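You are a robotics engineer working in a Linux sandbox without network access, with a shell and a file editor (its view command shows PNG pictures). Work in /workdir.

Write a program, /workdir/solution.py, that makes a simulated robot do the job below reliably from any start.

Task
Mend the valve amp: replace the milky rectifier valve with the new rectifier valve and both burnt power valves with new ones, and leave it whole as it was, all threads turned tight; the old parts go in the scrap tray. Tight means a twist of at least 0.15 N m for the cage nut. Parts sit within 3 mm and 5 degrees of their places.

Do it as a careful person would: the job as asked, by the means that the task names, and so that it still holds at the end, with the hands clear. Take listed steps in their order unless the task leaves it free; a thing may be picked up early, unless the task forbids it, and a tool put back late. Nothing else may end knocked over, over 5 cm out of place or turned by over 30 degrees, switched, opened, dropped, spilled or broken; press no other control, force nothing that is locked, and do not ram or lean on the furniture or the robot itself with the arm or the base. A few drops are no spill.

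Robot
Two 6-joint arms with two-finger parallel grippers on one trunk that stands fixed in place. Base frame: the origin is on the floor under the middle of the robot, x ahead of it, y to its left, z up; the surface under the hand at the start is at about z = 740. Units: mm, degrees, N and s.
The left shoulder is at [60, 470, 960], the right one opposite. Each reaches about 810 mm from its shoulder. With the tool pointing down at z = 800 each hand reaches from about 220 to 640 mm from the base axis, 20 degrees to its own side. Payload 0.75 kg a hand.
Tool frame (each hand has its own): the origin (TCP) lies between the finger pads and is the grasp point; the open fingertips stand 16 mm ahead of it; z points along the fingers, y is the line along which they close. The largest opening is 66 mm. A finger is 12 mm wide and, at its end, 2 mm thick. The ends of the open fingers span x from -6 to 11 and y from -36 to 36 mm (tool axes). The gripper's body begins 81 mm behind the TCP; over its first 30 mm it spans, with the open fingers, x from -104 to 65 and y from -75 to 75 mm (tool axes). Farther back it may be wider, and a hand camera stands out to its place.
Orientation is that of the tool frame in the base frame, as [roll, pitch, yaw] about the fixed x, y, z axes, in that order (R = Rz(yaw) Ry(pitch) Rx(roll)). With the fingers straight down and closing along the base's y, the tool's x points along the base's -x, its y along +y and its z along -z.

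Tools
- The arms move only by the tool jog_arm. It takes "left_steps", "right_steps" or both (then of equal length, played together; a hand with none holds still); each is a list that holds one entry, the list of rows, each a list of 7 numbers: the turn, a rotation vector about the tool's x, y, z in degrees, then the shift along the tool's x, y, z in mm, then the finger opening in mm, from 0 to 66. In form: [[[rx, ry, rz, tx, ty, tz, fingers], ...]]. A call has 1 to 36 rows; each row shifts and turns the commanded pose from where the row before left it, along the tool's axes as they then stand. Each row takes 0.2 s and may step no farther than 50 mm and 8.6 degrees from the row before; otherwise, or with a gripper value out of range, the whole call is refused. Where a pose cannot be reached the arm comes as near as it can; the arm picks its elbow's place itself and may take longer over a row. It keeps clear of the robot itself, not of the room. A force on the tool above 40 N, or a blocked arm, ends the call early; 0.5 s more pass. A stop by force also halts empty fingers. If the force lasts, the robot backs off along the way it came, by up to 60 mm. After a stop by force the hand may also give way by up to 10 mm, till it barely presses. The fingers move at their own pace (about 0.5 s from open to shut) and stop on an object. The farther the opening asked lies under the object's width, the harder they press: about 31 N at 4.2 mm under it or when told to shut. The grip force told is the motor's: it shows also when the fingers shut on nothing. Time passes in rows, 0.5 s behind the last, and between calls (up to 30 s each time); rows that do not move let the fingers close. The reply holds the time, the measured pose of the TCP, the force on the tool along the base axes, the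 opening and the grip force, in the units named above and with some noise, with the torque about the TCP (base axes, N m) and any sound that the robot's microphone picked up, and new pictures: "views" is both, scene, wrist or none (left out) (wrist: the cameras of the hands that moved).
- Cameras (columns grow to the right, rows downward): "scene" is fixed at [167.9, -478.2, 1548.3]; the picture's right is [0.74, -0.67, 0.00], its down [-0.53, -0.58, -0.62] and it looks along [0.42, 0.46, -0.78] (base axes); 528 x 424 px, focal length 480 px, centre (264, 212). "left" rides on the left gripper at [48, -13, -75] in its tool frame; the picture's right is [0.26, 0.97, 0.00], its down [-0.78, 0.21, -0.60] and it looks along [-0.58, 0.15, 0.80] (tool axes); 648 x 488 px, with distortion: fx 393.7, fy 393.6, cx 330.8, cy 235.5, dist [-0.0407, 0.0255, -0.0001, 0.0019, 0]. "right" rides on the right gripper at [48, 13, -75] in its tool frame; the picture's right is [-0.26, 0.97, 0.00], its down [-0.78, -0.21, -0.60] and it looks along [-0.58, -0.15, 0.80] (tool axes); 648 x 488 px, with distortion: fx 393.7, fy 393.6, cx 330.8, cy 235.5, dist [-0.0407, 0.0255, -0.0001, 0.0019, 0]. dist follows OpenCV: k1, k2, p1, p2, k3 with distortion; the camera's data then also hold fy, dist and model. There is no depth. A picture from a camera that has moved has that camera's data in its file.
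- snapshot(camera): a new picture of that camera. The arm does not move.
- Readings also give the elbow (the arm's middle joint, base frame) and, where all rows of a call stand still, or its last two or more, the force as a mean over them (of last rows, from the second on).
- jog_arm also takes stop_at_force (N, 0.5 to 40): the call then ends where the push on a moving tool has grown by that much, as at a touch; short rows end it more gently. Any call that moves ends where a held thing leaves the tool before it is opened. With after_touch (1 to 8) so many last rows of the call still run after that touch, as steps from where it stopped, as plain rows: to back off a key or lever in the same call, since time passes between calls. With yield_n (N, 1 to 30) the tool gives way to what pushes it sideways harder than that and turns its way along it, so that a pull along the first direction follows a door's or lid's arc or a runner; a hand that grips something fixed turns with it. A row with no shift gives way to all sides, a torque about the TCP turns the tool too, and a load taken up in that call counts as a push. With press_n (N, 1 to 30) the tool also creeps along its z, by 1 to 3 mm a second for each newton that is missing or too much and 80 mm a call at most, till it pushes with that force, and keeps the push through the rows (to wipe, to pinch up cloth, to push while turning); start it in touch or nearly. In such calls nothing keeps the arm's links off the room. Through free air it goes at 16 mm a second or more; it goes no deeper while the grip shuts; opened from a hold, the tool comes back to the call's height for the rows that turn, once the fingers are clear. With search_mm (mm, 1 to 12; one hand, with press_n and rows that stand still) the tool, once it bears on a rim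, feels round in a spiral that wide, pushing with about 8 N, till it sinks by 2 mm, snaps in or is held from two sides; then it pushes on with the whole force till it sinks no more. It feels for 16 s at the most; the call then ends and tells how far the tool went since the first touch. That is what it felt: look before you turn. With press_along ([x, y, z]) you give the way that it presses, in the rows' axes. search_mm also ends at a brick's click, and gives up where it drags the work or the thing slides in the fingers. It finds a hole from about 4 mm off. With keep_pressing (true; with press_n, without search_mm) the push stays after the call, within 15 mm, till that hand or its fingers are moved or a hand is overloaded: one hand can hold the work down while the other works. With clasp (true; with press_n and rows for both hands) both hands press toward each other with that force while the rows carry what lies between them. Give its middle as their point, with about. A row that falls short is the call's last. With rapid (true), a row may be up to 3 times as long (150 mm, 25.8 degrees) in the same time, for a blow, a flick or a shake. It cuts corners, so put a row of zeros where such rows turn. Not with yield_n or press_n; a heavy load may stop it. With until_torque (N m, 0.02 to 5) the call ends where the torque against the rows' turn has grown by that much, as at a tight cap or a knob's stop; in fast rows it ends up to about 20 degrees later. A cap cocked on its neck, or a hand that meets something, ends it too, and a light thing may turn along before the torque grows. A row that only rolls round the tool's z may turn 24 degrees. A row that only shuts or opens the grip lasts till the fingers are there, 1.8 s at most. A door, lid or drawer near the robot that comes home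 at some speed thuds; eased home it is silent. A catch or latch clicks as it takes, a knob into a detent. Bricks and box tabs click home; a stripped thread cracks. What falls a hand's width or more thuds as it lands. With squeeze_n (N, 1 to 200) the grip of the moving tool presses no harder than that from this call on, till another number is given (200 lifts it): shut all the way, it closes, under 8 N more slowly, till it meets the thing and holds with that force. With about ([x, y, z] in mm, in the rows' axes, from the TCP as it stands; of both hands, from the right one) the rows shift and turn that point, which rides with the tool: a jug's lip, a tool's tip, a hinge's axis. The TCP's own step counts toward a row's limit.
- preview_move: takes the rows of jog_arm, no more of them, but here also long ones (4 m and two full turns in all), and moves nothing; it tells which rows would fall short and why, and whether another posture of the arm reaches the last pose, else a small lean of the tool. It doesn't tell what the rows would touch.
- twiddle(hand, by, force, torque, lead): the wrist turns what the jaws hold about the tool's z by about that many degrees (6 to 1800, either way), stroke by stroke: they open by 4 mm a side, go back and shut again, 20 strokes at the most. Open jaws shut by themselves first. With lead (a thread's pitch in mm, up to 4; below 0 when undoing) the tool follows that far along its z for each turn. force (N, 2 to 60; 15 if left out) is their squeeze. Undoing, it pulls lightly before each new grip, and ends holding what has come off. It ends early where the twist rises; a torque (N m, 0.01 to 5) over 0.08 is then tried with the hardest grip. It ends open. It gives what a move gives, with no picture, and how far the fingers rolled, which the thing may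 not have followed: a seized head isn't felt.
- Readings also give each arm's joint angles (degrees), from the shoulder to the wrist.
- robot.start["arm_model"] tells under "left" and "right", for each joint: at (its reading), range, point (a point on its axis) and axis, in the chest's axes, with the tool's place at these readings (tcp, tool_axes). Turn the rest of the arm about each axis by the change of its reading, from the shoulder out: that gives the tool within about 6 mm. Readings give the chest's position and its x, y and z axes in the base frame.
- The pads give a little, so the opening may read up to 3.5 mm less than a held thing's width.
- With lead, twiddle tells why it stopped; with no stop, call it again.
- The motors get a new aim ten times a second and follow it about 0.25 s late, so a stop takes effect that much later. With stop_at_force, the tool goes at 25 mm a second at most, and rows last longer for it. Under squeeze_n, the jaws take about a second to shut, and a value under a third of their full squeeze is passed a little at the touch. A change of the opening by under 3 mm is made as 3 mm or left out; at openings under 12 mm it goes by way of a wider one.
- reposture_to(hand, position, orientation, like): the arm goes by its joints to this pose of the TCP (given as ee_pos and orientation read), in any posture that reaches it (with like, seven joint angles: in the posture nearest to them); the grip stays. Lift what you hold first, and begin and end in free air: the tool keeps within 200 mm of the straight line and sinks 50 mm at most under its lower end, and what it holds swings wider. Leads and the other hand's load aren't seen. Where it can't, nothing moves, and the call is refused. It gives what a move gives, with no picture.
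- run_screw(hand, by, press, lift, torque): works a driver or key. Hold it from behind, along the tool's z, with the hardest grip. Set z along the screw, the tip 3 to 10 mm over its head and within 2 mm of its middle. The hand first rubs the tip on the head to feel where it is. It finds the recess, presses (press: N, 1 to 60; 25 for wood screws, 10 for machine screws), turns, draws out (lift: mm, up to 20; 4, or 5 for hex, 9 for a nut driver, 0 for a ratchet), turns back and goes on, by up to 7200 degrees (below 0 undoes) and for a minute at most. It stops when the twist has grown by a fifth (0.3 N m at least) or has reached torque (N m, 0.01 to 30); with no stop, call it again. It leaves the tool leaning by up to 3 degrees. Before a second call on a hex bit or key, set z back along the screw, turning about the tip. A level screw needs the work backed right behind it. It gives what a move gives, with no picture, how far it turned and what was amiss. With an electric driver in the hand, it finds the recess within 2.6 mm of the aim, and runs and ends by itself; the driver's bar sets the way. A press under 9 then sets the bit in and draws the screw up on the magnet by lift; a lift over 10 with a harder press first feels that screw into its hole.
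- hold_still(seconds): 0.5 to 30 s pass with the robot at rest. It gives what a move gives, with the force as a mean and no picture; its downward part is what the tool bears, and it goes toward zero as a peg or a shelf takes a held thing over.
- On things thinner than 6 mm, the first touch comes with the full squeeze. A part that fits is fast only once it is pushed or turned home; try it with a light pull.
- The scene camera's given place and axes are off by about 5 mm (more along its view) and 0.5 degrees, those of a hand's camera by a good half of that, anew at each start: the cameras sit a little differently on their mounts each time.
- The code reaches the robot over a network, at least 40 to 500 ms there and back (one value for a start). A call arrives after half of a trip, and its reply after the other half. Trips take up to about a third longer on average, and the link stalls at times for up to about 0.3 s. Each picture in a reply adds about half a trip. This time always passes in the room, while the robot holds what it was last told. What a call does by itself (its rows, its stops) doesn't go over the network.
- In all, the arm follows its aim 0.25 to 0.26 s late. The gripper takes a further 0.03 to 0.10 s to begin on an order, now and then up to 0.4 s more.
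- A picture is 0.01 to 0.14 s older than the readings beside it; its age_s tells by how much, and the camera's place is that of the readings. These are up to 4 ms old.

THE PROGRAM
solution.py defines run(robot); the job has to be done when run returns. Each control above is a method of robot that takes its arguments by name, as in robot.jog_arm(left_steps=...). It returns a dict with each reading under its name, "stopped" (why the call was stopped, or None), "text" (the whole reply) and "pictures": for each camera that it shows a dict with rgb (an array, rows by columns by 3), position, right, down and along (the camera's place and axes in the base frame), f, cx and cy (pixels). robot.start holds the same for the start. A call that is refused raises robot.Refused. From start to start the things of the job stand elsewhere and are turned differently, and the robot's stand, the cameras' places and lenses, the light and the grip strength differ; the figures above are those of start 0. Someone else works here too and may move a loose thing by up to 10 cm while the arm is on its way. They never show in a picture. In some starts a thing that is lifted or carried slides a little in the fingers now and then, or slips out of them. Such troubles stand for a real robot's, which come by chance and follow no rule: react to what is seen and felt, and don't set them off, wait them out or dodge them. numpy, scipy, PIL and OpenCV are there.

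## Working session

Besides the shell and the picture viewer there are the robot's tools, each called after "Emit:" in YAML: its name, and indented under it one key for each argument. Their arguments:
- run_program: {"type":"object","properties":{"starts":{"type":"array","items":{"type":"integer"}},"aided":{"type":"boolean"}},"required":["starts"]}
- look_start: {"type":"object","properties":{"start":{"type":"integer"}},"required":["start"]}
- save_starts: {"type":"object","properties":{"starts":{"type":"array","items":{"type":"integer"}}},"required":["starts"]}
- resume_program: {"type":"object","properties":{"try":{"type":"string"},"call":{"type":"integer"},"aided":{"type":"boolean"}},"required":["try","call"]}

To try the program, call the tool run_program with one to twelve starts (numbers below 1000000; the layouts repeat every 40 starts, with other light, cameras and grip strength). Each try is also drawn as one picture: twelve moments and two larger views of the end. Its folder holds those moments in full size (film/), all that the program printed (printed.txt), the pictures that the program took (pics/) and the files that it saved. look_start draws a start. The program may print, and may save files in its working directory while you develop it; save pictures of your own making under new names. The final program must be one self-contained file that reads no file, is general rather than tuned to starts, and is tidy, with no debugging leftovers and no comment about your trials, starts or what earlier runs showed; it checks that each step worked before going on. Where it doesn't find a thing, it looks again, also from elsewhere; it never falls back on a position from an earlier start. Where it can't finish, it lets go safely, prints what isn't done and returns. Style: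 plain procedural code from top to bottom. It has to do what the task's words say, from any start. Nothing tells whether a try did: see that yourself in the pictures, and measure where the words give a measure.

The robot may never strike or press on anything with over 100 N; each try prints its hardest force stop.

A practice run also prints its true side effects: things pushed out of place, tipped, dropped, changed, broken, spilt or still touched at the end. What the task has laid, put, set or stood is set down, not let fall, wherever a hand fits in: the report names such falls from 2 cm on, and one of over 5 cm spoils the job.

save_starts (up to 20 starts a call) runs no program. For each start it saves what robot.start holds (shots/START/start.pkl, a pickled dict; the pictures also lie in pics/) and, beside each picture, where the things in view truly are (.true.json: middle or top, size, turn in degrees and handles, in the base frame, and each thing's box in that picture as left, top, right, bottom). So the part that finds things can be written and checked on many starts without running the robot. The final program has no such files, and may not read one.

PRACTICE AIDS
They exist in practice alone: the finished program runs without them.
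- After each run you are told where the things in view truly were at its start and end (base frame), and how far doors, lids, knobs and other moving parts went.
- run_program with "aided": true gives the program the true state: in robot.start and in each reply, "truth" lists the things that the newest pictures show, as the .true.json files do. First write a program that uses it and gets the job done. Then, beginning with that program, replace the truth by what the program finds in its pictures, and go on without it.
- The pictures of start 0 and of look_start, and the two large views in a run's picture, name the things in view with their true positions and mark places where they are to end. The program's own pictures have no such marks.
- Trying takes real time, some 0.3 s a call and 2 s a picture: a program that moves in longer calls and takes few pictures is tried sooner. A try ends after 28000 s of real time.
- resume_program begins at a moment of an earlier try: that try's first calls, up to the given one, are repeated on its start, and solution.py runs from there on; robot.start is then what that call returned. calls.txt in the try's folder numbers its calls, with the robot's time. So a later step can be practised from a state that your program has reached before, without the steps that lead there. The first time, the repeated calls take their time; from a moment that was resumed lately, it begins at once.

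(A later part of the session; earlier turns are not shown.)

```bash
cd /workdir && cat src/c_vision.py
```

```text
# ---------------------------------------------------------------- fitting shapes to pictures

def body(pose, parts=(), parent=None, spread=(0,) * 6, **more):
    """Something whose pose can be fitted; with a parent, the pose is relative to that body. `spread` is
    the doubt about it along and about its own axes or, if it is held, those of the hand."""
    return dict(pose=pose.copy(), parts=parts, parent=parent, spread=np.array(spread, float), held=False,
                step=np.zeros(6), doubt=np.zeros((6, 6)), match=0.0, seen=0, **more)


def own_pose(thing):
    step = shifted(np.eye(4), thing["step"])
    return step @ thing["pose"] if thing["held"] else thing["pose"] @ step


def world_pose(thing):
    pose = own_pose(thing)
    return pose if thing["parent"] is None else world_pose(thing["parent"]) @ pose


def camera_pose(picture):
    u, _, v = np.linalg.svd(np.column_stack([picture["right"], picture["down"], picture["along"]]))
    pose = place(*picture["position"])
    pose[:3, :3] = u @ v
    return pose


def project(picture, points):
    """Pixels of points given in the camera's axes."""
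    depth = np.maximum(points[..., 2], 1.0)
    x, y = np.clip(points[..., 0] / depth, -3, 3), np.clip(points[..., 1] / depth, -3, 3)
    k1, k2, p1, p2, _ = picture.get("dist", np.zeros(5))
    r2 = x * x + y * y
    k = 1 + k1 * r2 + k2 * r2 * r2
    u = x * k + 2 * p1 * x * y + p2 * (r2 + 2 * x * x)
    v = y * k + p1 * (r2 + 2 * y * y) + 2 * p2 * x * y
    return np.stack([picture["f"] * u + picture["cx"] - 0.5,
                     picture.get("fy", picture["f"]) * v + picture["cy"] - 0.5], -1)


def shades(picture):
    """Per pixel: lightness, redness and yellowness, then the plain colours."""
    if "shades" not in picture:
        colour = cv2.GaussianBlur(picture["rgb"].astype(np.float32), (0, 0), 0.7)
        r, g, b = np.moveaxis(colour, 2, 0)
        total = r + g + b + 40
        picture["shades"] = np.dstack([np.log(total), (r - 2 * g + b) / total, (g - b) / total]), colour
    return picture["shades"]


def hidden(shape, eye, points, margin):
    """Which of the points a convex part, grown by the margin, hides from the eye."""
    planes = shape["planes"]
    start = planes[:, :3] @ eye + planes[:, 3] - margin
    slope = (points - eye) @ planes[:, :3].T
    cross = -start / np.where(np.abs(slope) < 1e-9, 1e-9, slope)
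    enter = np.where(slope < -1e-9, cross, 0).max(1)
    leave = np.where(slope < -1e-9, 1, cross).min(1)
    return enter < np.minimum(leave, 1)


def outline(shape, parts, eye, spacing):
    """Points on a part's outline as seen from the eye, `spacing` radians apart, each with the way inward and
    its look. In front of another dark part, a dark one has no outline."""
    facing = [planes[:, :3] @ eye + planes[:, 3] > 0 for planes in (shape["one"], shape["two"])]
    a, b = shape["points"][shape["ends"][facing[0] != facing[1]].T]
    pieces = np.ceil(norm(b - a, axis=1) / 0.5).astype(int)
    edge = np.repeat(np.arange(len(a)), pieces)
    share = (np.arange(len(edge)) - np.repeat(np.cumsum(pieces) - pieces, pieces) + 0.5) / pieces[edge]
    points = a[edge] + share[:, None] * (b - a)[edge]
    inward = np.cross(points - eye, (b - a)[edge])
    angle = norm(inward, axis=1) / pieces[edge] / norm(points - eye, axis=1) ** 2
    inward *= (np.sign(inward @ (shape["points"].mean(0) - eye)) / (norm(inward, axis=1) + 1e-9))[:, None]
    pick = np.diff(np.floor(np.cumsum(angle) / spacing + 0.5), prepend=0) > 0
    points, inward = points[pick], inward[pick]
    for other in parts:
        if shape["look"] == other["look"] == DARK and other is not shape:
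            pick = ~hidden(other, eye, 2 * (points - 0.5 * inward) - eye, 0)
            points, inward = points[pick], inward[pick]
    return points, inward, np.tile(np.float32(shape["look"]), (len(points), 1))


def shows(shape, eye):
    """Whether a part has a look and, if it is flat, isn't seen edge-on."""
    offset = eye - shape["points"].mean(0)
    return shape["look"] and (np.abs(offset[np.ptp(shape["points"], axis=0) < 0.3]) > 0.08 * norm(offset)).all()


def outlines(picture, camera, things, spacing=5.0, border=4):
    """For each thing, the points of its outline that the picture should show."""
    height, width = picture["rgb"].shape[:2]
    poses = [inv(world_pose(camera)) @ world_pose(thing) for thing in things]
    eyes = [inv(pose)[:3, 3] for pose in poses]
    found = []
    for thing, pose, eye in zip(things, poses, eyes):
        rims = [outline(shape, thing["parts"], eye, spacing / picture["f"]) for shape in thing["parts"] if shows(shape, eye)]
        if not rims:
            continue
        points, inward, looks = (np.concatenate(column) for column in zip(*rims))
        ahead = carry(pose, points)
        pixels = project(picture, ahead)
        keep = np.flatnonzero((ahead[:, 2] > 15) & (pixels > border).all(1)
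                              & (pixels < (width - 1 - border, height - 1 - border)).all(1))
        for other, other_pose, other_eye in zip(things, poses, eyes):
            there = carry(inv(other_pose), ahead)
            for shape in other["parts"]:
                if shape["opaque"] and len(keep):
                    keep = keep[~hidden(shape, other_eye, there[keep], -0.3 if other is thing else 0.5)]
        if len(keep):
            normals = project(picture, carry(pose, points[keep] + 0.1 * inward[keep])) - pixels[keep]
            found.append(dict(picture=picture, camera=camera, thing=thing, points=points[keep], looks=looks[keep],
                              normals=normals / (norm(normals, axis=1)[:, None] + 1e-12)))
    return found


def rim_pixels(rim):
    return project(rim["picture"], carry(inv(world_pose(rim["camera"])) @ world_pose(rim["thing"]), rim["points"]))


def contrast(looks, slopes):
    """How strongly a change of shades, going inward, fits a look: about 1 for a faint edge."""
    signed = np.einsum("...k,...k", looks, slopes)
    return np.where(looks.any(-1), signed, norm(slopes * (1, 2, 2), axis=-1)) / 0.05


def find_edges(rim, reach):
    """Looks across the outline for the edge that fits best; notes where it lies and how clear it is."""
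    pixels, normals = rim_pixels(rim), rim["normals"]
    steps = np.arange(-reach - 3, reach + 4)
    line = pixels[:, None] + steps[:, None] * normals[:, None]
    along = normals[:, None, ::-1] * (1, -1)
    slopes = []
    for image in shades(rim["picture"]):
        profile = sum(cv2.remap(image, (line + k * along).astype(np.float32), None, cv2.INTER_LINEAR,
                                borderMode=cv2.BORDER_REPLICATE) for k in (-1.2, 0, 1.2)) / 3
        slopes.append((profile[:, 2:] - profile[:, :-2]) / 2)
    steps = steps[1:-1]
    strength = contrast(rim["looks"][:, None], slopes[0])
    peak = (strength >= np.roll(strength, 1, 1)) & (strength >= np.roll(strength, -1, 1)) & (np.abs(steps) <= reach)
    merit = np.sqrt(np.clip(strength, 0, 6)) * peak * np.exp(-(steps / reach) ** 2)
    rows, best = np.arange(len(pixels)), merit.argmax(1).clip(2, len(steps) - 3)
    clear = (strength * peak)[rows, best]
    sharp = norm(slopes[1], axis=2)
    best += np.stack([sharp[rows, best + k] for k in (-1, 0, 1)]).argmax(0) - 1
    before, here, after = (sharp[rows, best + k] for k in (-1, 0, 1))
    offset = steps[best] + np.clip((before - after) / np.minimum(2 * (before - 2 * here + after), -1e-6), -0.6, 0.6)
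    rim["edges"] = pixels + offset[:, None] * normals
    rim["clear"] = np.clip(clear * 2 - 1, 0, 1)


def misfit(rim):
    return ((rim_pixels(rim) - rim["edges"]) * rim["normals"]).sum(1)


def moving_parts(views):
    """The (body, axis) pairs that a fit may change."""
    bodies = {}
    for _, camera, things in views:
        for thing in (camera, *things):
            while thing is not None:
                bodies[id(thing)], thing = thing, thing["parent"]
    return [(thing, axis) for thing in bodies.values() for axis in np.flatnonzero(thing["spread"])]


def slopes_of(measure, free):
    """A measure, and its change per unit of doubt in each free axis."""
    value, columns = measure(), []
    for thing, axis in free:
        thing["step"][axis] += 0.01
        columns.append((measure() - value) * thing["spread"][axis] / 0.01)
        thing["step"][axis] -= 0.01
    return value, np.stack(columns, -1)


def refine(views, reaches=(10, 6, 4, 3, 2), spacing=5.0):
    """Moves the bodies of the (picture, camera, things) views till their outlines lie on edges.
    Each thing is told which share of its outline matches; the number of matching points is returned."""
    free = moving_parts(views)
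    rims = []
    for reach in reaches:
        rims = [rim for view in views for rim in outlines(*view, spacing)]
        if not rims:
            break
        for rim in rims:
            find_edges(rim, reach)
        clear = np.concatenate([rim["clear"] for rim in rims])
        if free:
            error, slopes = slopes_of(lambda: np.concatenate([misfit(rim) for rim in rims]), free)
            known = np.array([thing["step"][axis] / thing["spread"][axis] for thing, axis in free])
            change = np.zeros(len(free))
            for scale in reach * np.array([0.6, 0.4, 0.3, 0.25, 0.25]):
                weights = clear / (1 + ((error + slopes @ change) / scale) ** 2) ** 2 / (1 + scale) ** 2
                doubt = inv(slopes.T * weights @ slopes + np.eye(len(free)))
                change = -doubt @ (slopes.T @ (weights * error) + known)
            for (thing, axis), amount, row in zip(free, change, doubt):
                thing["step"][axis] += amount * thing["spread"][axis]
                own = [other is thing for other, _ in free]
                thing["doubt"][axis, thing["spread"] > 0] = row[own] * thing["spread"][axis] * thing["spread"][thing["spread"] > 0]
    total = 0.0
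    for thing in {id(thing): thing for view in views for thing in view[2]}.values():
        hits = [rim["clear"] * (np.abs(misfit(rim)) < 1.2) for rim in rims if rim["thing"] is thing]
        hits = np.concatenate(hits) if hits else np.zeros(0)
        thing["seen"], thing["match"] = len(hits), hits.sum() / max(len(hits), 1)
        total += hits.sum()
    return total


def gradients(picture, blur):
    key = "gradients", blur
    if key not in picture:
        image = cv2.GaussianBlur(shades(picture)[0], (0, 0), blur)
        picture[key] = np.stack(np.gradient(image, axis=(1, 0)), 2) * blur
    return picture[key]


def agreement(picture, blur, pixels, normals, looks):
    """For each set of outline pixels, how well it lies on fitting edges of the blurred picture."""
    height, width = picture["rgb"].shape[:2]
    u, v = np.moveaxis(np.rint(pixels).astype(int), -1, 0)
    inside = (u >= 0) & (u < width) & (v >= 0) & (v < height)
    change = gradients(picture, blur)[v.clip(0, height - 1), u.clip(0, width - 1)]
    across = change[..., 0, :] * normals[..., :1] + change[..., 1, :] * normals[..., 1:]
    along = change[..., 0, :] * normals[..., 1:] - change[..., 1, :] * normals[..., :1]
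    strength = contrast(looks, across) - 0.5 * np.abs(contrast(looks, along))
    return (inside * np.tanh(np.maximum(strength, 0) / 2)).sum(-1)


def search(views, tries=5):
    """Like refine, but from farther off: scatters guesses over the bodies' doubt and refines the best."""
    free = moving_parts(views)
    rims = [rim for view in views for rim in outlines(*view, 11.0)]
    if not rims:
        return refine(views)
    motions = [slopes_of(lambda: rim_pixels(rim), free) for rim in rims]
    dice = np.random.default_rng(0)
    start = np.array([thing["step"][axis] / thing["spread"][axis] for thing, axis in free])
    guesses = dice.normal(size=(5000, len(free))) - start
    for blur, kept, jitter in ((6, 150, 0.3), (6, 100, 0.15), (3, 60, 0.08), (3, 40, 0)):
        merit = -0.5 * ((guesses + start) ** 2).sum(1)
        for rim, (pixels, slopes) in zip(rims, motions):
            merit += agreement(rim["picture"], blur, pixels + np.einsum("ijk,gk->gij", slopes, guesses),
                               rim["normals"].astype(np.float32), rim["looks"])
        guesses = guesses[np.argsort(-merit)[:kept]]
        if jitter:
            guesses = np.concatenate([guesses, (guesses + jitter * dice.normal(size=(15, *guesses.shape))).reshape(-1, len(free))])
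    slopes = np.concatenate([slopes.reshape(-1, len(free)) for _, slopes in motions])
    chosen = [np.zeros(len(free))]
    for guess in guesses:
        if len(chosen) <= tries and all(np.abs(slopes @ (guess - other)).mean() > 3 for other in chosen):
            chosen.append(guess)
    results = []
    for guess in chosen:
        for (thing, axis), amount in zip(free, guess + start):
            thing["step"][axis] = amount * thing["spread"][axis]
        merit = refine(views, (10, 5, 3), 8.0)
        steps = np.array([thing["step"][axis] / thing["spread"][axis] for thing, axis in free])
        results.append((merit - 0.5 * steps @ steps, steps))
    for (thing, axis), amount in zip(free, max(results, key=lambda result: result[0])[1]):
        thing["step"][axis] = amount * thing["spread"][axis]
    return refine(views, (4, 3, 2))


def hunt(view, thing, reach, yaws, pitch=6.0, tries=4):
    """Tries a thing at all places within reach of its pose, turned by these angles about the upright.
    The likeliest are fitted in full, and the best of those is kept."""
    picture, camera, things = view
    group = [other for other in things if thing is other or thing is other["parent"]]
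    middle, to_camera = thing["pose"][:3, 3].copy(), inv(world_pose(camera))
    stance = place(*-middle) @ thing["pose"]
    side = np.arange(-reach, reach + 1, pitch)
    shifts = np.stack([*np.meshgrid(side, side), np.zeros((len(side), len(side)))], -1).reshape(-1, 3)
    merits = np.zeros((len(yaws), len(shifts)))
    blur = float(np.clip(round(0.7 * pitch * picture["f"] / norm(carry(to_camera, middle))), 2, 8))
    whole = dict(picture, cx=picture["cx"] + 1000, cy=picture["cy"] + 1000, rgb=np.empty((2500, 2500, 0)))
    for row, yaw in zip(merits, yaws):
        thing["pose"], thing["step"] = upright(*middle, yaw) @ stance, np.zeros(6)
        for rim in outlines(whole, camera, group, 2.0 + 2 * blur):
            points = carry(world_pose(rim["thing"]), rim["points"]) + shifts[:, None]
            row += agreement(picture, blur, project(picture, carry(to_camera, points).astype(np.float32)),
                             rim["normals"].astype(np.float32), rim["looks"])
    free, results = moving_parts([view]), []
    for _ in range(tries):
        k, n = np.unravel_index(merits.argmax(), merits.shape)
        merits[np.ix_(np.abs((yaws - yaws[k] + 180) % 360 - 180) < 20, norm(shifts - shifts[n], axis=1) < 4 * pitch)] = 0
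        thing["pose"] = upright(*middle + shifts[n], yaws[k]) @ stance
        for other, axis in free:
            other["step"][axis] = 0
        results.append((search([view], 3), thing["pose"], [other["step"][axis] for other, axis in free]))
    _, thing["pose"], steps = max(results, key=lambda result: result[0])
    for (other, axis), amount in zip(free, steps):
        other["step"][axis] = amount
    return refine([view], (3, 2))
```

```bash
cd /workdir && cat src/d_arm.py src/e_look.py
```

```text
# ---------------------------------------------------------------- the arms: geometry, true poses, moves

UPPER_ARM, FOREARM, WRIST = np.hypot(300, 60), 300.0, 200.0
LIMITS = np.array([[-170, -100, 22, -170, 8, -170], [170, 68, 170, 170, 120, 170]])
FRICTION = np.array([0.15, 1.1, 0.3, 0.05, 0.15, 0.1])       # degrees by which a joint trails its aim
STIFFNESS = np.array([2.75, 4.5, 6.3, 1.0, 2.6, 1.0])        # N m for each degree
WARP_DOUBT = np.array([3.5] * 6 + [12, 12, 4] + [1.2] * 3 + [0.3] * 3)
PADS = (3.5, 0, 8)                                           # the point of the tool at which things are gripped


class Trouble(Exception):
    """A step didn't work."""


def forward(arm, joints):
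    """The tool's pose as it is read at these six joint angles."""
    waist, shoulder, elbow, twist, pitch, roll = joints
    return (upright(60, 470 * arm["side"], 960, waist) @ turn(y=shoulder) @ place(60, 0, 300) @ turn(y=elbow)
            @ upright(0, 0, FOREARM, twist) @ turn(y=pitch) @ upright(0, 0, WRIST, roll))


def backward(arm, pose):
    """The joint angles at which the tool reads this pose."""
    x, y, z = pose[:3, 3] - WRIST * pose[:3, 2] - (60, 470 * arm["side"], 960)
    span = min(norm((x, y, z)), UPPER_ARM + FOREARM - 1e-6)
    waist, slope = np.degrees([np.arctan2(y, x), np.arctan2(np.hypot(x, y), z)])
    upper, lower = (np.degrees(np.arccos((a * a + span * span - b * b) / (2 * a * span)))
                    for a, b in ((UPPER_ARM, FOREARM), (FOREARM, UPPER_ARM)))
    shoulder = slope - upper - np.degrees(np.arctan2(60, 300))
    wrist = inv(turn(z=waist) @ turn(y=slope + lower)) @ pose
    return np.array([waist, shoulder, slope + lower - shoulder,
                     *Rotation.from_matrix(wrist[:3, :3]).as_euler("ZYZ", degrees=True)])


def true_pose(arm, joints, warp=None):
    """Where the tool truly is. The warp holds six joint offsets, a shift of the arm and a local rest."""
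    warp = arm["warp"] if warp is None else warp
    return shifted(place(*warp[6:9]) @ forward(arm, joints + warp[:6]), warp[9:])


def joints_for(arm, pose):
    warp = arm["warp"]
    return backward(arm, place(*-warp[6:9]) @ pose @ inv(shifted(np.eye(4), warp[9:]))) - warp[:6]


def ease(arm, *poses):
    """How many degrees the joints stay from their limits at these poses."""
    joints = np.array([joints_for(arm, pose) for pose in poses])
    return min((joints - LIMITS[0]).min(), (LIMITS[1] - joints).min())


def slopes_by(function, values):
    here = function(values)
    return np.array([gap_between(here, function(values + 0.01 * axis)) / 0.01 for axis in np.eye(len(values))]).T


def new_arm(robot, name):
    arm = dict(robot=robot, name=name, side=1 if name == "left" else -1, grip=66.0, gap=None, load=None, heard="",
               hand=body(np.eye(4)), warp=np.zeros(15), doubt=np.diag(WARP_DOUBT ** 2), learned=None,
               lag=np.stack([np.zeros(6), FRICTION], 1), lag_doubt=np.zeros((6, 2, 2)))
    arm["lag_doubt"][:, 0, 0], arm["lag_doubt"][:, 1, 1] = 0.3, (0.3 * FRICTION) ** 2
    note(arm, robot.start)
    arm["aim"] = forward(arm, arm["joints"])
    arm["told_mount"] = inv(arm["aim"]) @ camera_pose(robot.start["pictures"][name])
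    arm["camera"] = body(arm["told_mount"], parent=arm["hand"])
    return arm


def set_joints(arm, read_pose):
    arm["joints"] = backward(arm, read_pose)
    arm["hand"]["pose"], arm["hand"]["step"] = true_pose(arm, arm["joints"]), np.zeros(6)


def note(arm, reply):
    """Takes the arm's readings from a reply."""
    name = arm["name"]
    pose = place(*reply[name + "_ee_pos"])
    pose[:3, :3] = Rotation.from_euler("xyz", reply[name + "_orientation"], degrees=True).as_matrix()
    set_joints(arm, pose)
    if arm["gap"] != reply[name + "_finger_gap"]:
        arm["gap"] = reply[name + "_finger_gap"]
        arm["hand"]["parts"] = hand_shape(arm["gap"])
    arm["force"] = np.array(reply.get(name + "_mean force", reply[name + "_wrist_force"]))
    arm["heard"] += str(reply.get("heard", ""))


def where(arm):
    return world_pose(arm["hand"])


def play(arm, steps, rest=2, **options):
    """Plays (aimed joint angles, finger opening) steps. Tells whether they ended at a torque that was asked for."""
    rows, aim = [], arm["aim"]
    for joints, grip in steps:
        goal = forward(arm, joints)
        step = gap_between(aim, goal)
        most = 23.0 if norm(step[:5]) < 1e-6 else 8.4
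        for left in range(int(max(norm(step[:3]) / 48, norm(step[3:]) / most)) + 1, 0, -1):
            step = gap_between(aim, goal) / left
            aim = shifted(aim, step)
            rows.append(([*step[3:], *step[:3], grip], aim))
    rows += [([0, 0, 0, 0, 0, 0, rows[-1][0][6]], aim)] * rest
    for first in range(0, len(rows), 36):
        chunk = rows[first:first + 36]
        order = {arm["name"] + "_steps": [[[float(value) for value in row] for row, _ in chunk]]}
        reply = arm["robot"].jog_arm(**order, views="none", **options)
        note(arm, reply)
        arm["aim"], arm["grip"] = chunk[-1][1], chunk[-1][0][6]
        if reply["stopped"] or "out of reach" in reply["text"]:
            arm["aim"] = forward(arm, arm["joints"])
            arm["lag_doubt"][:, 0, 0] += 0.3
            if "torque grew" in str(reply["stopped"]):
                return True
            raise Trouble(f"the {arm['name']} arm was stopped: {reply['stopped'] or 'out of reach'}")
    if arm["load"] is not None and arm["gap"] < 5:
        raise Trouble(f"the {arm['load']['name']} slipped out")
    return False


def aim_for(arm, joints, way=0.0):
    """What to aim at for the soft joints to end at these angles, each coming the given way."""
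    return joints + arm["lag"][:, 0] + arm["lag"][:, 1] * way


def learn_lag(arm, aim, way, moved):
    """Updates each joint's sag and friction from how far it trails its aim after a free move."""
    for joint in np.flatnonzero(way):
        doubt, slope = arm["lag_doubt"][joint], np.array([1, way[joint]])
        doubt[0, 0] += 0.004 + 0.003 * min(abs(moved[joint]), 30)
        gain = doubt @ slope / (slope @ doubt @ slope + 0.03)
        arm["lag"][joint] += gain * (aim[joint] - arm["joints"][joint] - slope @ arm["lag"][joint])
        doubt -= np.outer(gain, slope @ doubt)


def straight(arm, start, poses, pace):
    """The joint angles that take the true tool in straight lines through the poses, `pace` mm apart."""
    path = []
    for goal in poses:
        shift, spin = goal[:3, 3] - start[:3, 3], rotvec(inv(start) @ goal)
        count = int(max(norm(shift) / pace, norm(spin) / min(pace, 7.0))) + 1
        path += [joints_for(arm, place(*share * shift) @ start @ turn(*share * spin))
                 for share in np.arange(1, count + 1) / count]
        start = goal
    return path


def lead(arm, path):
    """The steps that lead the joints along a path, ahead of their friction, and the way each goes at last."""
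    steps, before, way = [], arm["joints"], np.zeros(6)
    for joints in path:
        if (joints < LIMITS[0]).any() or (joints > LIMITS[1]).any():
            raise Trouble(f"the {arm['name']} arm can't reach its place")
        moves = np.abs(joints - before) > 0.04
        way, before = np.where(moves, np.sign(joints - before), way), np.where(moves, joints, before)
        steps.append((aim_for(arm, joints, way), arm["grip"]))
    return steps, way


def follow(arm, path):
    """Follows a path, and leaves the joints resting in the middle of their friction. Tells whether the hand is free."""
    (steps, way), before = lead(arm, path), arm["joints"]
    play(arm, steps + steps[-1:] * 3 + [(aim_for(arm, path[-1]), arm["grip"])], rest=1)
    if norm(gap_between(true_pose(arm, path[-1]), where(arm))[:3]) > 25:
        raise Trouble(f"the {arm['name']} arm met something on its way")
    free = arm["force"][2] < 5.5 and norm(arm["force"]) < 14
    if free:
        learn_lag(arm, steps[-1][0], way, arm["joints"] - before)
    return free


def miss_of(arm, pose, point=PADS):
    """How far a point of the tool is off its place at this pose, in base axes."""
    return carry(where(arm), point) - carry(pose, point)


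def move(arm, *poses, pace=20.0, within=np.inf, point=PADS):
    """Moves in straight lines, and corrects till a point of the tool is within so much of its goal
    (twice that in height) or the hand touches something."""
    for _ in range(6):
        free, poses = follow(arm, straight(arm, where(arm), poses, pace)), poses[-1:]
        askew = norm(gap_between(poses[0], where(arm))[3:])
        if not free or max(norm(miss_of(arm, poses[0], point) * (1, 1, 0.5)), askew) < within:
            break


def set_grip(arm, opening):
    aim = aim_for(arm, arm["joints"])
    play(arm, [(aim, arm["grip"]), (aim, opening)])


def push(arm, poses, force, point=PADS):
    """Leads the tool along poses at which something holds it back, so that it bears on that with an upward force."""
    path = [joints_for(arm, pose) for pose in poses]
    slopes = slopes_by(lambda joints: true_pose(arm, joints) @ place(*point), path[0])[:3]
    give = np.degrees(slopes.T @ poses[0][2, :3] * force) / 1000 / STIFFNESS
    aims = [aim_for(arm, joints + give, np.clip((joints + give - before) / 0.2, -1, 1))
            for before, joints in zip([arm["joints"]] + path, path)]
    ramp = list(np.linspace(backward(arm, arm["aim"]), aims[0], 5)[1:])
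    play(arm, [(aim, arm["grip"]) for aim in ramp + aims[1:]], rest=3)


def pull(arm, height, most):
    """Draws straight up, harder and harder. Tells whether the hand rose by this height under `most` newtons."""
    start, force, rise = where(arm), 3.0, 0.0
    while -arm["force"][2] < most and force < 2 * most + 10:
        force += 3
        push(arm, [up(start, rise)], force)
        risen = where(arm)[2, 3] - start[2, 3]
        if risen > height:
            return True
        force, rise = force - min(max(risen - rise, 0), 3), max(risen, rise)
    return False


def lower(arm, pose, most=15.0):
    """Lowers the hand toward and past the pose at which it should touch down, till it does."""
    for depth in np.arange(0, most + 1, 3.0):
        goal = up(pose, -depth)
        play(arm, lead(arm, straight(arm, where(arm), [goal], 5.0))[0], rest=3)
        if where(arm)[2, 3] > goal[2, 3] + 2 and arm["force"][2] > 2.5:
            return
    raise Trouble(f"the {arm['name']} hand found nothing to set its load on")


def surface(parts):
    """Points spread over convex parts."""
    points = []
    for shape in parts:
        corners = shape["points"][::len(shape["points"]) // 17 * 2 + 1]
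        one, two = np.triu_indices(len(corners), 1)
        points += [corners] + [corners[one] + share * (corners[two] - corners[one]) for share in (0.2, 0.4, 0.6, 0.8)]
    return np.concatenate(points)


def clearance(cell, arm, poses, gap=None, but=()):
    """For each pose, how far the hand and its load would stay from the table and all else that is known, up to 30 mm."""
    load = arm["load"]
    points = surface(hand_shape(arm["gap"] if gap is None else gap))
    if load is not None:
        points = np.concatenate([points, carry(load["pose"], surface(load["parts"]))])
    points = np.stack([carry(pose, points) for pose in poses])
    distances = np.minimum(points[..., 2] - TABLE, 30.0)
    for thing in cell["things"]:
        if not among(thing, (arm["hand"], load, *but)):
            there = carry(inv(world_pose(thing)), points)
            for shape in thing["parts"]:
                near = ((there > shape["points"].min(0) - 30) & (there < shape["points"].max(0) + 30)).all(-1)
                planes = shape["planes"]
                distances[near] = np.minimum(distances[near], (there[near] @ planes[:, :3].T + planes[:, 3]).max(1))
    return distances.min(1)


def among(thing, things):
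    return any(thing is other for other in things)


def travel(cell, arm, goal):
    """Goes to a pose by the lowest way that is clear: up, over by the joints, and down."""
    start, best = where(arm), (-np.inf, None)
    room = min(18.0, *clearance(cell, arm, [start, goal]) - 2)
    top, rises = max(start[2, 3], goal[2, 3]), (0, 30, 60, 100, 150, 210)
    heights = [(top + one, top + two) for one in rises for two in rises]
    for one, two in [(start[2, 3], goal[2, 3])] + sorted(heights, key=lambda pair: (max(pair), -min(pair))):
        ends = up(start, one - start[2, 3]), up(goal, two - goal[2, 3])
        if ease(arm, *ends) < 0:
            continue
        one, two = (joints_for(arm, pose) for pose in ends)
        over = list(np.linspace(one, two, int(np.abs((two - one) * (1.5, 1.5, 1.2, 1, 1, 1)).max() / 6) + 2))
        path = straight(arm, start, ends[:1], 30) + over + straight(arm, ends[1], [goal], 30)
        checks = [true_pose(arm, joints) for a, b in zip(path, path[1:]) for joints in (a, (a + b) / 2)]
        best = max(best, (clearance(cell, arm, checks).min(), path), key=lambda way: way[0])
        if best[0] > room:
            break
    if best[0] < min(room, 8.0):
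        raise Trouble(f"the {arm['name']} arm finds no clear way")
    follow(arm, best[1])


# ---------------------------------------------------------------- looking: what is where, and where the hands truly are

ON_TABLE = (5, 5, 0, 0, 0, 3)
IN_HAND = (1.5, 0.6, 1.5, 0.7, 2.5, 0.7)
IN_PLACE = (0.5, 0.5, 0.5, 0.2, 0.2, 0.1)


def warp_slopes(arm):
    return slopes_by(lambda warp: true_pose(arm, arm["joints"], warp), arm["warp"])


def facing(arm, target, way, tilt, distance):
    """The hand's pose at which its camera sees the target between the fingertips, from this far."""
    pose, eye = hand_pose(0, 0, 0, way, tilt), arm["told_mount"][:3, 3]
    sight = ((0, 0, 10) - eye) / norm((0, 0, 10) - eye)
    return place(*target - carry(pose, eye + distance * sight)) @ pose


def photograph(arm):
    """Takes a picture with a hand's camera and frees the hand for a fit by the doubt about its pose."""
    picture = arm["robot"].snapshot(camera=arm["name"])["pictures"][arm["name"]]
    away = 1e3 if arm["learned"] is None else norm(gap_between(arm["learned"], where(arm)) * (1, 1, 1, 3, 3, 3))
    keep = np.where(np.arange(15) < 9, 1, 0.9 * np.exp(-away / 150))
    arm["warp"] *= keep
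    arm["doubt"] = np.outer(keep, keep) * arm["doubt"] + np.diag((1 - keep ** 2) * WARP_DOUBT ** 2)
    set_joints(arm, camera_pose(picture) @ inv(arm["told_mount"]))
    slopes = warp_slopes(arm)
    arm["hand"]["spread"] = 1.2 * np.sqrt(np.diag(slopes @ arm["doubt"] @ slopes.T))
    return picture


def learn_warp(arm):
    """Changes the warp so that it gives the hand's fitted pose."""
    seen = where(arm)
    for _ in range(3):
        slopes = warp_slopes(arm)
        link = arm["doubt"] @ slopes.T
        arm["warp"] += link @ inv(slopes @ link) @ gap_between(true_pose(arm, arm["joints"]), seen)
    noise = 9 * arm["hand"]["doubt"] + np.diag([0.04] * 3 + [0.005] * 3)
    arm["doubt"] -= link @ inv(slopes @ link + noise) @ link.T
    arm["hand"]["pose"], arm["hand"]["step"], arm["learned"] = seen, np.zeros(6), seen


def fix(thing, keep=True):
    """Ends a thing's fit: it stays as fitted, or else as it was."""
    if keep:
        thing["pose"] = own_pose(thing)
    thing["step"], thing["spread"] = np.zeros(6), np.zeros(6)


def attach(thing, parent, held=False):
    pose = world_pose(thing)
    thing.update(pose=pose if parent is None else inv(world_pose(parent)) @ pose, parent=parent, held=held)


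def root_of(thing):
    return thing if thing["parent"] is None else root_of(thing["parent"])


def share_matched(things):
    return sum(thing["match"] * thing["seen"] for thing in things) / (sum(thing["seen"] for thing in things) + 6)


def matches(cell, thing):
    """Whether a thing, with what stands on it, fitted the last pictures."""
    return share_matched([other for other in cell["things"] if thing is other or thing is other["parent"]]) > 0.5


def look(cell, arms, loose=(), reach=0.0, yaws=(0,)):
    """Fits the hands and the loose (thing, spread) pairs to new pictures of these hands' cameras. With a reach,
    the first loose thing is also sought that far around. Tells whether the hands and that thing fit;
    a poor fit changes nothing."""
    roots = [cell["amp"], cell["left"]["hand"], cell["right"]["hand"]] + [root_of(thing) for thing, _ in loose]
    things = [thing for thing in cell["things"] if among(root_of(thing), roots)]
    views = [(photograph(arm), arm["camera"], things) for arm in arms]
    before = [thing["pose"] for thing, _ in loose]
    for thing, spread in loose:
        thing["spread"] = np.array(spread, float)

    def fits(share):
        return share_matched(things) > share and all(matches(cell, thing) for thing, _ in loose[:1])

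    search(views)
    for unsure in (things, [thing for thing, _ in loose]):
        if unsure and not fits(0.62):
            for thing in unsure:
                thing["spread"] *= 2.5
            search(views)
    if reach and not fits(0.5):
        for thing, spread in loose:
            thing["spread"] = np.array(spread, float)
        hunt(views[0], loose[0][0], reach, np.array(yaws, float))
    good = fits(0.5)
    for (thing, _), pose in zip(loose, before):
        thing["pose"] = thing["pose"] if good else pose
        fix(thing, good and matches(cell, thing))
    for arm in arms:
        if good:
            learn_warp(arm)
        fix(arm["hand"], False)
    return good


def calibrate_camera(arm):
    """Finds how the camera truly sits, from the fingers in its pictures at several openings."""
    robot, name = arm["robot"], arm["name"]
    shots = [(robot.start["pictures"][name], robot.start[name + "_finger_gap"])]
    for opening in (20, 42, 66):
        set_grip(arm, opening)
        shots.append((robot.snapshot(camera=name)["pictures"][name], arm["gap"]))
    arm["told_mount"] = inv(forward(arm, arm["joints"])) @ camera_pose(shots[-1][0])
    camera = body(arm["told_mount"], spread=[2.6] * 3 + [0.3] * 3)
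    fingers = [body(np.eye(4), hand_shape(gap, (-1, 0, -2))) for _, gap in shots]
    search([(picture, camera, [pair]) for (picture, _), pair in zip(shots, fingers)], 8)
    arm["camera"]["pose"] = own_pose(camera)
    return share_matched(fingers) > 0.65


def find_amp(cell, arm):
    """Seeks the amp with a hand's camera. Gives the hand's pose in the amp's axes, and the amp's pose."""
    for y, way in ((0, 30), (-90, 25), (90, 30), (0, 45)):
        travel(cell, arm, facing(arm, (520, y, TABLE + 40), -way * arm["side"], 8, 450))
        if not calibrate_camera(arm):
            continue
        picture = photograph(arm)
        amp = body(place(520, 0, TABLE), amp_shape(), spread=(8, 8, 0, 0, 0, 3))
        cage = body(place(z=DECK), cage_shape(), amp)
        arm["hand"]["spread"] = np.array([6, 6, 6, 3, 3, 1.0])
        hunt((picture, arm["camera"], [arm["hand"], amp, cage]), amp, 168, np.arange(-30, 31, 6.0), 8.0)
        hand = inv(own_pose(amp)) @ where(arm)
        fix(arm["hand"], False)
        if amp["seen"] > 100 and min(share_matched([amp]), share_matched([cage])) > 0.5 and share_matched([amp, cage]) > 0.65:
            return hand, own_pose(amp)
    raise Trouble("the amp wasn't found")
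```

```bash
cd /workdir && cat src/f_job.py
```

```text
# ---------------------------------------------------------------- handling things

def bearing(arm, pose):
    """The compass direction from an arm's shoulder to a place."""
    return np.degrees(np.arctan2(pose[1, 3] - 470 * arm["side"], pose[0, 3] - 60))


def park(cell, arm):
    travel(cell, arm, hand_pose(320, 300 * arm["side"], 1020, -30 * arm["side"], 10))


def find(cell, arm, thing):
    """Looks for a thing on the table around where it should be, and again from elsewhere."""
    yaws = [0] if thing is cell["nut"] else range(-40, 41, 5)
    for x, y, aside in ((0, 0, 0), (-70, 0, -30), (0, 90, 25), (0, -90, -25), (70, 0, 30)):
        middle = place(x, y, 30) @ thing["pose"]
        lookout = facing(arm, middle[:3, 3], bearing(arm, middle) + aside, 0, 380)
        if ease(arm, lookout) > 3:
            travel(cell, arm, lookout)
            if look(cell, [arm], [(thing, ON_TABLE)], 140, yaws):
                return
    raise Trouble(f"the {thing['name']} wasn't found")


def sight(cell, arm, thing):
    """Looks at a thing from nearby. Tells whether it is still about where it was."""
    root = root_of(thing)
    loose = [(root, ON_TABLE)] * (root is not cell["amp"]) + [(thing, IN_PLACE)] * (root is not thing)
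    return look(cell, [arm], loose) and matches(cell, thing)


def grip_at(height, way, tilt):
    """A hand's pose, in a thing's axes, that has the pads on its upright axis."""
    return hand_pose(0, 0, height, way, tilt) @ inv(place(*PADS))


def choose_grip(cell, arm, thing, grips, goals):
    """The first of these grips on a thing that leaves the joints and the fingers the most room, here and at its goals."""
    def merit(grip):
        pose = world_pose(thing) @ grip
        poses = [pose, pose @ place(z=-35), pose @ place(z=-70), up(pose, 35)] + [goal @ grip for goal in goals]
        return min(20, ease(arm, *poses), 3 * clearance(cell, arm, poses, thing["width"] + 16, [thing]).min())

    best = max(grips, key=merit)
    if merit(best) < 1:
        raise Trouble(f"the {thing['name']} can't be reached")
    return best


def approach(cell, arm, thing, grips, goals=()):
    """Brings the open fingers around a thing, by sight. Gives the grip that it chose."""
    for _ in range(3):
        grip = choose_grip(cell, arm, thing, grips, goals)
        travel(cell, arm, world_pose(thing) @ grip @ place(z=-70))
        if sight(cell, arm, thing):
            move(arm, world_pose(thing) @ grip @ place(z=-35), within=3)
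            if sight(cell, arm, thing):
                set_grip(arm, thing["width"] + 16)
                move(arm, world_pose(thing) @ grip, pace=10, within=1.6)
                return grip
            move(arm, where(arm) @ place(z=-40))
        find(cell, arm, root_of(thing))
    raise Trouble(f"the {thing['name']} isn't in its place")


def lift(arm, thing, grip, height, most):
    """Shuts the fingers on a thing and draws it up. Tells whether it rose by this height under `most` newtons."""
    set_grip(arm, 0)
    if abs(arm["gap"] + 1.6 - thing["width"]) > 2.6:
        raise Trouble(f"the fingers missed the {thing['name']}")
    in_hand = inv(where(arm)) @ world_pose(thing)
    in_hand[1, 3] -= carry(in_hand @ grip, PADS)[1]
    if not pull(arm, height, most):
        return False
    thing.update(pose=in_hand, parent=arm["hand"], held=True)
    arm["load"] = thing
    arm["lag_doubt"][:, 0, 0] += 0.1
    move(arm, up(where(arm), 34 - height), pace=10)
    return True


def take(cell, arm, thing, grips, goals=(), most=32):
    """Takes a thing up out of its place, unless the hand holds it already."""
    if arm["load"] is not thing and not lift(arm, thing, approach(cell, arm, thing, grips, goals), 14, most):
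        raise Trouble(f"the {thing['name']} is held fast")


def let_go(arm, parent, slack):
    """Opens the fingers by so much; the load stays on its new parent."""
    if arm["load"] is not None:
        attach(arm["load"], parent)
    arm["load"] = None
    arm["lag_doubt"][:, 0, 0] += 0.1
    set_grip(arm, min(arm["gap"] + slack, 66))


def release(arm, parent=None):
    """Lets go and backs away."""
    let_go(arm, parent, 16)
    move(arm, up(where(arm) @ place(z=-45), 25), pace=12)
    set_grip(arm, 66)


def set_aside(cell, arm, spot):
    """Stands the load on the table."""
    thing = arm["load"]
    travel(cell, arm, up(spot, 40) @ inv(thing["pose"]))
    look(cell, [arm], [(thing, IN_HAND)])
    move(arm, up(spot, 12) @ inv(thing["pose"]), within=4)
    lower(arm, spot @ inv(thing["pose"]))
    release(arm)
    thing["pose"] = upright(*thing["pose"][:2, 3], TABLE, heading(thing["pose"]))
    if not sight(cell, arm, thing):
        find(cell, arm, thing)


def mate(cell, arms, home, depth):
    """Lines the first arm's load up over its home on the amp, by sight, and feels it onto what guides it there.
    `depth` is how far above its home it first touches. Gives the hand's pose that has it home."""
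    arm, thing = arms[0], arms[0]["load"]

    def goal(height, x=0.0, y=0.0):
        return place(x, y, height) @ cell["amp"]["pose"] @ home @ inv(thing["pose"])

    seen = False
    for height in (depth + 14, depth + 5, depth + 5, depth + 5, depth + 5):
        move(arm, goal(height), pace=10, within=3.0 if height > depth + 5 else 1.0, point=thing["pose"][:3, 3])
        if look(cell, arms, [(thing, IN_HAND)]):
            seen = True
            if height == depth + 5 and norm(miss_of(arm, goal(height), thing["pose"][:3, 3])[:2]) < 1.2:
                break
    if not seen:
        raise Trouble(f"the {thing['name']} can't be seen in the fingers")
    for radius in (0, 0, 1.5, 2.5, 3.5):
        angles = np.radians(np.arange(0, 541, 30)) if radius else ()
        ring = [goal(depth - 2, radius * np.cos(a), radius * np.sin(a)) for a in angles]
        push(arm, [goal(depth - 2), *ring, goal(depth - 2)], -3, thing["pose"][:3, 3])
        if miss_of(arm, goal(depth), thing["pose"][:3, 3])[2] < -2.5:
            return goal(0)
    raise Trouble(f"the {thing['name']} didn't go on")


def is_home(cell, arms, thing, home, spread):
    """Looks whether a thing that was let go sits at its home on the amp."""
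    thing["pose"] = home.copy()
    seen = look(cell, arms, [(thing, spread)])
    return seen and norm(gap_between(home, thing["pose"])[:3]) < 2.2 and lean(thing["pose"]) < 3.5


# ---------------------------------------------------------------- the steps of the job

NUT_GRIP = hand_pose(0, 0, 13.5, 90, 15) @ place(-2, 0, -10)
CAGE_GRIPS = [grip_at(114, 90, tilt) for tilt in (40, 44, 48)]
NUT_HOME, CAGE_HOME = place(0, STUD, DECK + 3), place(z=DECK)
THREAD = 6.0                      # how high the nut rises on the stud before it comes free, at 1 mm a turn


def survey(cell):
    """Finds the amp with both hands, then the scrap tray to its left and the holder of new valves to its right."""
    arms = cell["left"], cell["right"]
    cell["things"] = [arm["hand"] for arm in arms]
    hands, (one, two) = zip(*[find_amp(cell, arm) for arm in arms])
    amp = body(shifted(one, gap_between(one, two) / 2), amp_shape(), name="amp")
    for arm, hand in zip(arms, hands):
        arm["hand"]["pose"] = amp["pose"] @ hand
        learn_warp(arm)
    tray = body(amp["pose"] @ place(0, 300), tray_shape(), name="scrap tray")
    holder = body(amp["pose"] @ place(-20, -250), holder_shape(), name="valve holder")
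    cage = body(CAGE_HOME, cage_shape(), amp, name="cage", width=15.0)
    nut = body(NUT_HOME, nut_shape(), amp, name="nut", width=24.0)
    old = [body(place(0, y, SEATED), valve_shape(kind, False), amp, name="old valve", kind=kind, width=2 * kind["glass"])
           for y, kind in zip(SOCKETS, KINDS)]
    new = [body(place(x, 0, 4), valve_shape(kind, True), holder, name="new valve", kind=kind, width=2 * kind["glass"])
           for x, kind in zip(SLOTS, KINDS)]
    cell.update(amp=amp, tray=tray, holder=holder, cage=cage, nut=nut, old=old, new=new)
    cell["things"] += [amp, tray, holder, cage, nut, *old, *new]
    find(cell, cell["left"], tray)
    find(cell, cell["right"], holder)
    park(cell, cell["left"])


def twirl(arm, nut, way, rounds, torque):
    """Turns the nut by rounds of three strokes of the wrist, an eighth of a turn each; way 1 tightens.
    The hand ends open. Tells whether the nut resisted with this torque."""
    pose = world_pose(nut["parent"]) @ place(0, STUD, nut["pose"][2, 3]) @ NUT_GRIP
    move(arm, pose, within=1.5)
    aim, half = aim_for(arm, joints_for(arm, pose)), np.eye(6)[5] * 30 * way
    regrip = [(aim - half, 33), (aim - half, 33), (aim - half, 0)]
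    stroke = [(aim + half, 0), (aim + half, 0), (aim + half, 33)]
    for _ in range(rounds):
        play(arm, regrip, rest=0)
        if abs(arm["gap"] + 1.6 - nut["width"]) > 5:
            raise Trouble("the fingers missed the nut")
        if play(arm, (stroke + regrip) * 2 + stroke, rest=0, until_torque=torque):
            set_grip(arm, 33)
            return True
        nut["pose"][2, 3] = np.clip(nut["pose"][2, 3] - way * 3 / 8, NUT_HOME[2, 3], NUT_HOME[2, 3] + THREAD)
    play(arm, [(aim, 33)])
    return False


def take_nut_off(cell):
    right, nut = cell["right"], cell["nut"]
    if nut["parent"] is cell["amp"]:
        approach(cell, right, nut, [NUT_GRIP])
        for count in range(12):
            twirl(right, nut, -1, 3, 1.5)
            if count >= 5 and lift(right, nut, NUT_GRIP, 5, 7):
                break
            set_grip(right, 33)
        else:
            raise Trouble("the nut doesn't come off")
    if right["load"] is nut:
        set_aside(cell, right, cell["amp"]["pose"] @ place(-130, -60))


def take_cage_off(cell):
    right, cage = cell["right"], cell["cage"]
    if cage["parent"] is not None:
        take(cell, right, cage, CAGE_GRIPS, [cell["amp"]["pose"] @ up(CAGE_HOME, 115)], 15)
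        for height in (45, 110):
            move(right, cell["amp"]["pose"] @ up(CAGE_HOME, height) @ inv(cage["pose"]), pace=10, within=4)
        set_aside(cell, right, cell["amp"]["pose"] @ place(-230, 0))
    park(cell, right)


def scrap_valve(cell, number):
    left, tray, valve = cell["left"], cell["tray"], cell["old"][number]
    kind, way = valve["kind"], bearing(left, world_pose(valve)) - heading(world_pose(valve))
    take(cell, left, valve, [grip_at(kind["height"] - 26, way, tilt) for tilt in range(42, 55, 2)])

    def lay():
        pose = hand_pose(0, 0, 0, 180, -40)
        middle, base = carry(pose @ valve["pose"], [(0, 0, kind["height"] / 2), (0, 0, 12)])
        return tray["pose"] @ place(-middle[0], 38 * (1 - number) - middle[1], 4 + kind["base"] - base[2]) @ pose

    travel(cell, left, up(lay(), 70))
    if not look(cell, [left], [(tray, ON_TABLE), (valve, IN_HAND)]):
        find(cell, left, tray)
        travel(cell, left, up(lay(), 70))
    move(left, up(lay(), 40), up(lay(), 14), pace=15, within=3)
    lower(left, lay())
    let_go(left, tray, 9)
    move(left, up(where(left), 60), pace=15)
    set_grip(left, 66)
    move(left, up(where(left), 50))
    look(cell, [left], [(valve, (8, 8, 4, 8, 8, 0)), (tray, ON_TABLE)])
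    cell["things"] = [thing for thing in cell["things"] if thing is not valve]


def fit_valve(cell, number):
    left, right, amp, valve = cell["left"], cell["right"], cell["amp"], cell["new"][number]
    home = place(0, SOCKETS[number], SEATED)
    park(cell, left)
    grips = [grip_at(valve["kind"]["height"] - 26, way, tilt) for tilt in (30, 24, 36, 18, 12) for way in (55, 65, 45)]
    take(cell, right, valve, grips, [amp["pose"] @ up(home, height) for height in (0, 60)])
    travel(cell, right, amp["pose"] @ up(home, 40) @ inv(valve["pose"]))
    travel(cell, left, facing(left, carry(amp["pose"] @ home, (0, 0, 25)), -50, 15, 280))
    goal = mate(cell, [right, left], home, 12)
    right["heard"] = ""
    for force in range(6, 43, 4):
        push(right, [goal], -force)
        if "snap" in right["heard"] or right["force"][2] > 30:
            break
    snapped = "snap" in right["heard"]
    release(right, amp)
    if not is_home(cell, [right, left], valve, home, (1, 1, 3, 2, 2, 0)) and not snapped:
        raise Trouble("a new valve isn't down in its socket")


def put_cage_on(cell):
    left, right, amp, cage = cell["left"], cell["right"], cell["amp"], cell["cage"]
    park(cell, left)
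    take(cell, right, cage, CAGE_GRIPS, [amp["pose"] @ up(CAGE_HOME, height) for height in (0, 115)])
    travel(cell, right, amp["pose"] @ up(CAGE_HOME, 112) @ inv(cage["pose"]))
    travel(cell, left, facing(left, carry(amp["pose"], (0, 50, 110)), -35, 15, 330))
    for height in (105, 60):
        look(cell, [right, left], [(cage, IN_HAND)])
        move(right, amp["pose"] @ up(CAGE_HOME, height) @ inv(cage["pose"]), pace=10, within=2.5)
    lower(right, mate(cell, [right, left], CAGE_HOME, 14))
    release(right, amp)
    if not is_home(cell, [right, left], cage, CAGE_HOME, (2, 2, 3, 2, 2, 1)):
        raise Trouble("the cage isn't down on the amp")


def put_nut_on(cell):
    right, amp, nut = cell["right"], cell["amp"], cell["nut"]
    park(cell, cell["left"])
    way = heading(amp["pose"]) - heading(world_pose(nut))
    take(cell, right, nut, [turn(z=way + aside) @ NUT_GRIP for aside in (-30, 0, -60, -90, 30)])
    nut["pose"] = nut["pose"] @ turn(z=heading(inv(nut["pose"])) - heading(NUT_GRIP))
    travel(cell, right, amp["pose"] @ up(NUT_HOME, 40) @ inv(nut["pose"]))
    push(right, [up(mate(cell, [right], NUT_HOME, 12.5), THREAD - 1)], -3)
    release(right, amp)
    if not is_home(cell, [right], nut, up(NUT_HOME, THREAD), (1.5, 1.5, 2, 1, 1, 0)):
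        raise Trouble("the nut isn't on its stud")


def tighten_nut(cell):
    """Runs the nut down till it is seen to be down and resists more twist than the job asks for, three times over."""
    right, nut = cell["right"], cell["nut"]
    approach(cell, right, nut, [NUT_GRIP])
    for _ in range(10):
        firm = all(twirl(right, nut, 1, rounds, 0.2) for rounds in (3, 1, 1))
        nut["pose"] = place(0, STUD, nut["pose"][2, 3])
        look(cell, [right], [(nut, (0, 0, 1.5, 0, 0, 0))])
        if firm and nut["pose"][2, 3] < NUT_HOME[2, 3] + 1.8:
            return release(right)
    raise Trouble("the nut doesn't come tight")


STEPS = [("find the amp, the scrap tray and the new valves", survey),
         ("take the cage nut off", take_nut_off),
         ("take the cage off", take_cage_off),
         ("scrap the milky rectifier valve", scrap_valve, 0),
         ("scrap the first burnt power valve", scrap_valve, 1),
         ("scrap the second burnt power valve", scrap_valve, 2),
         ("fit the new rectifier valve", fit_valve, 0),
         ("fit the first new power valve", fit_valve, 1),
         ("fit the second new power valve", fit_valve, 2),
         ("put the cage back", put_cage_on),
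         ("put the cage nut back", put_nut_on),
         ("turn the cage nut tight", tighten_nut)]
```

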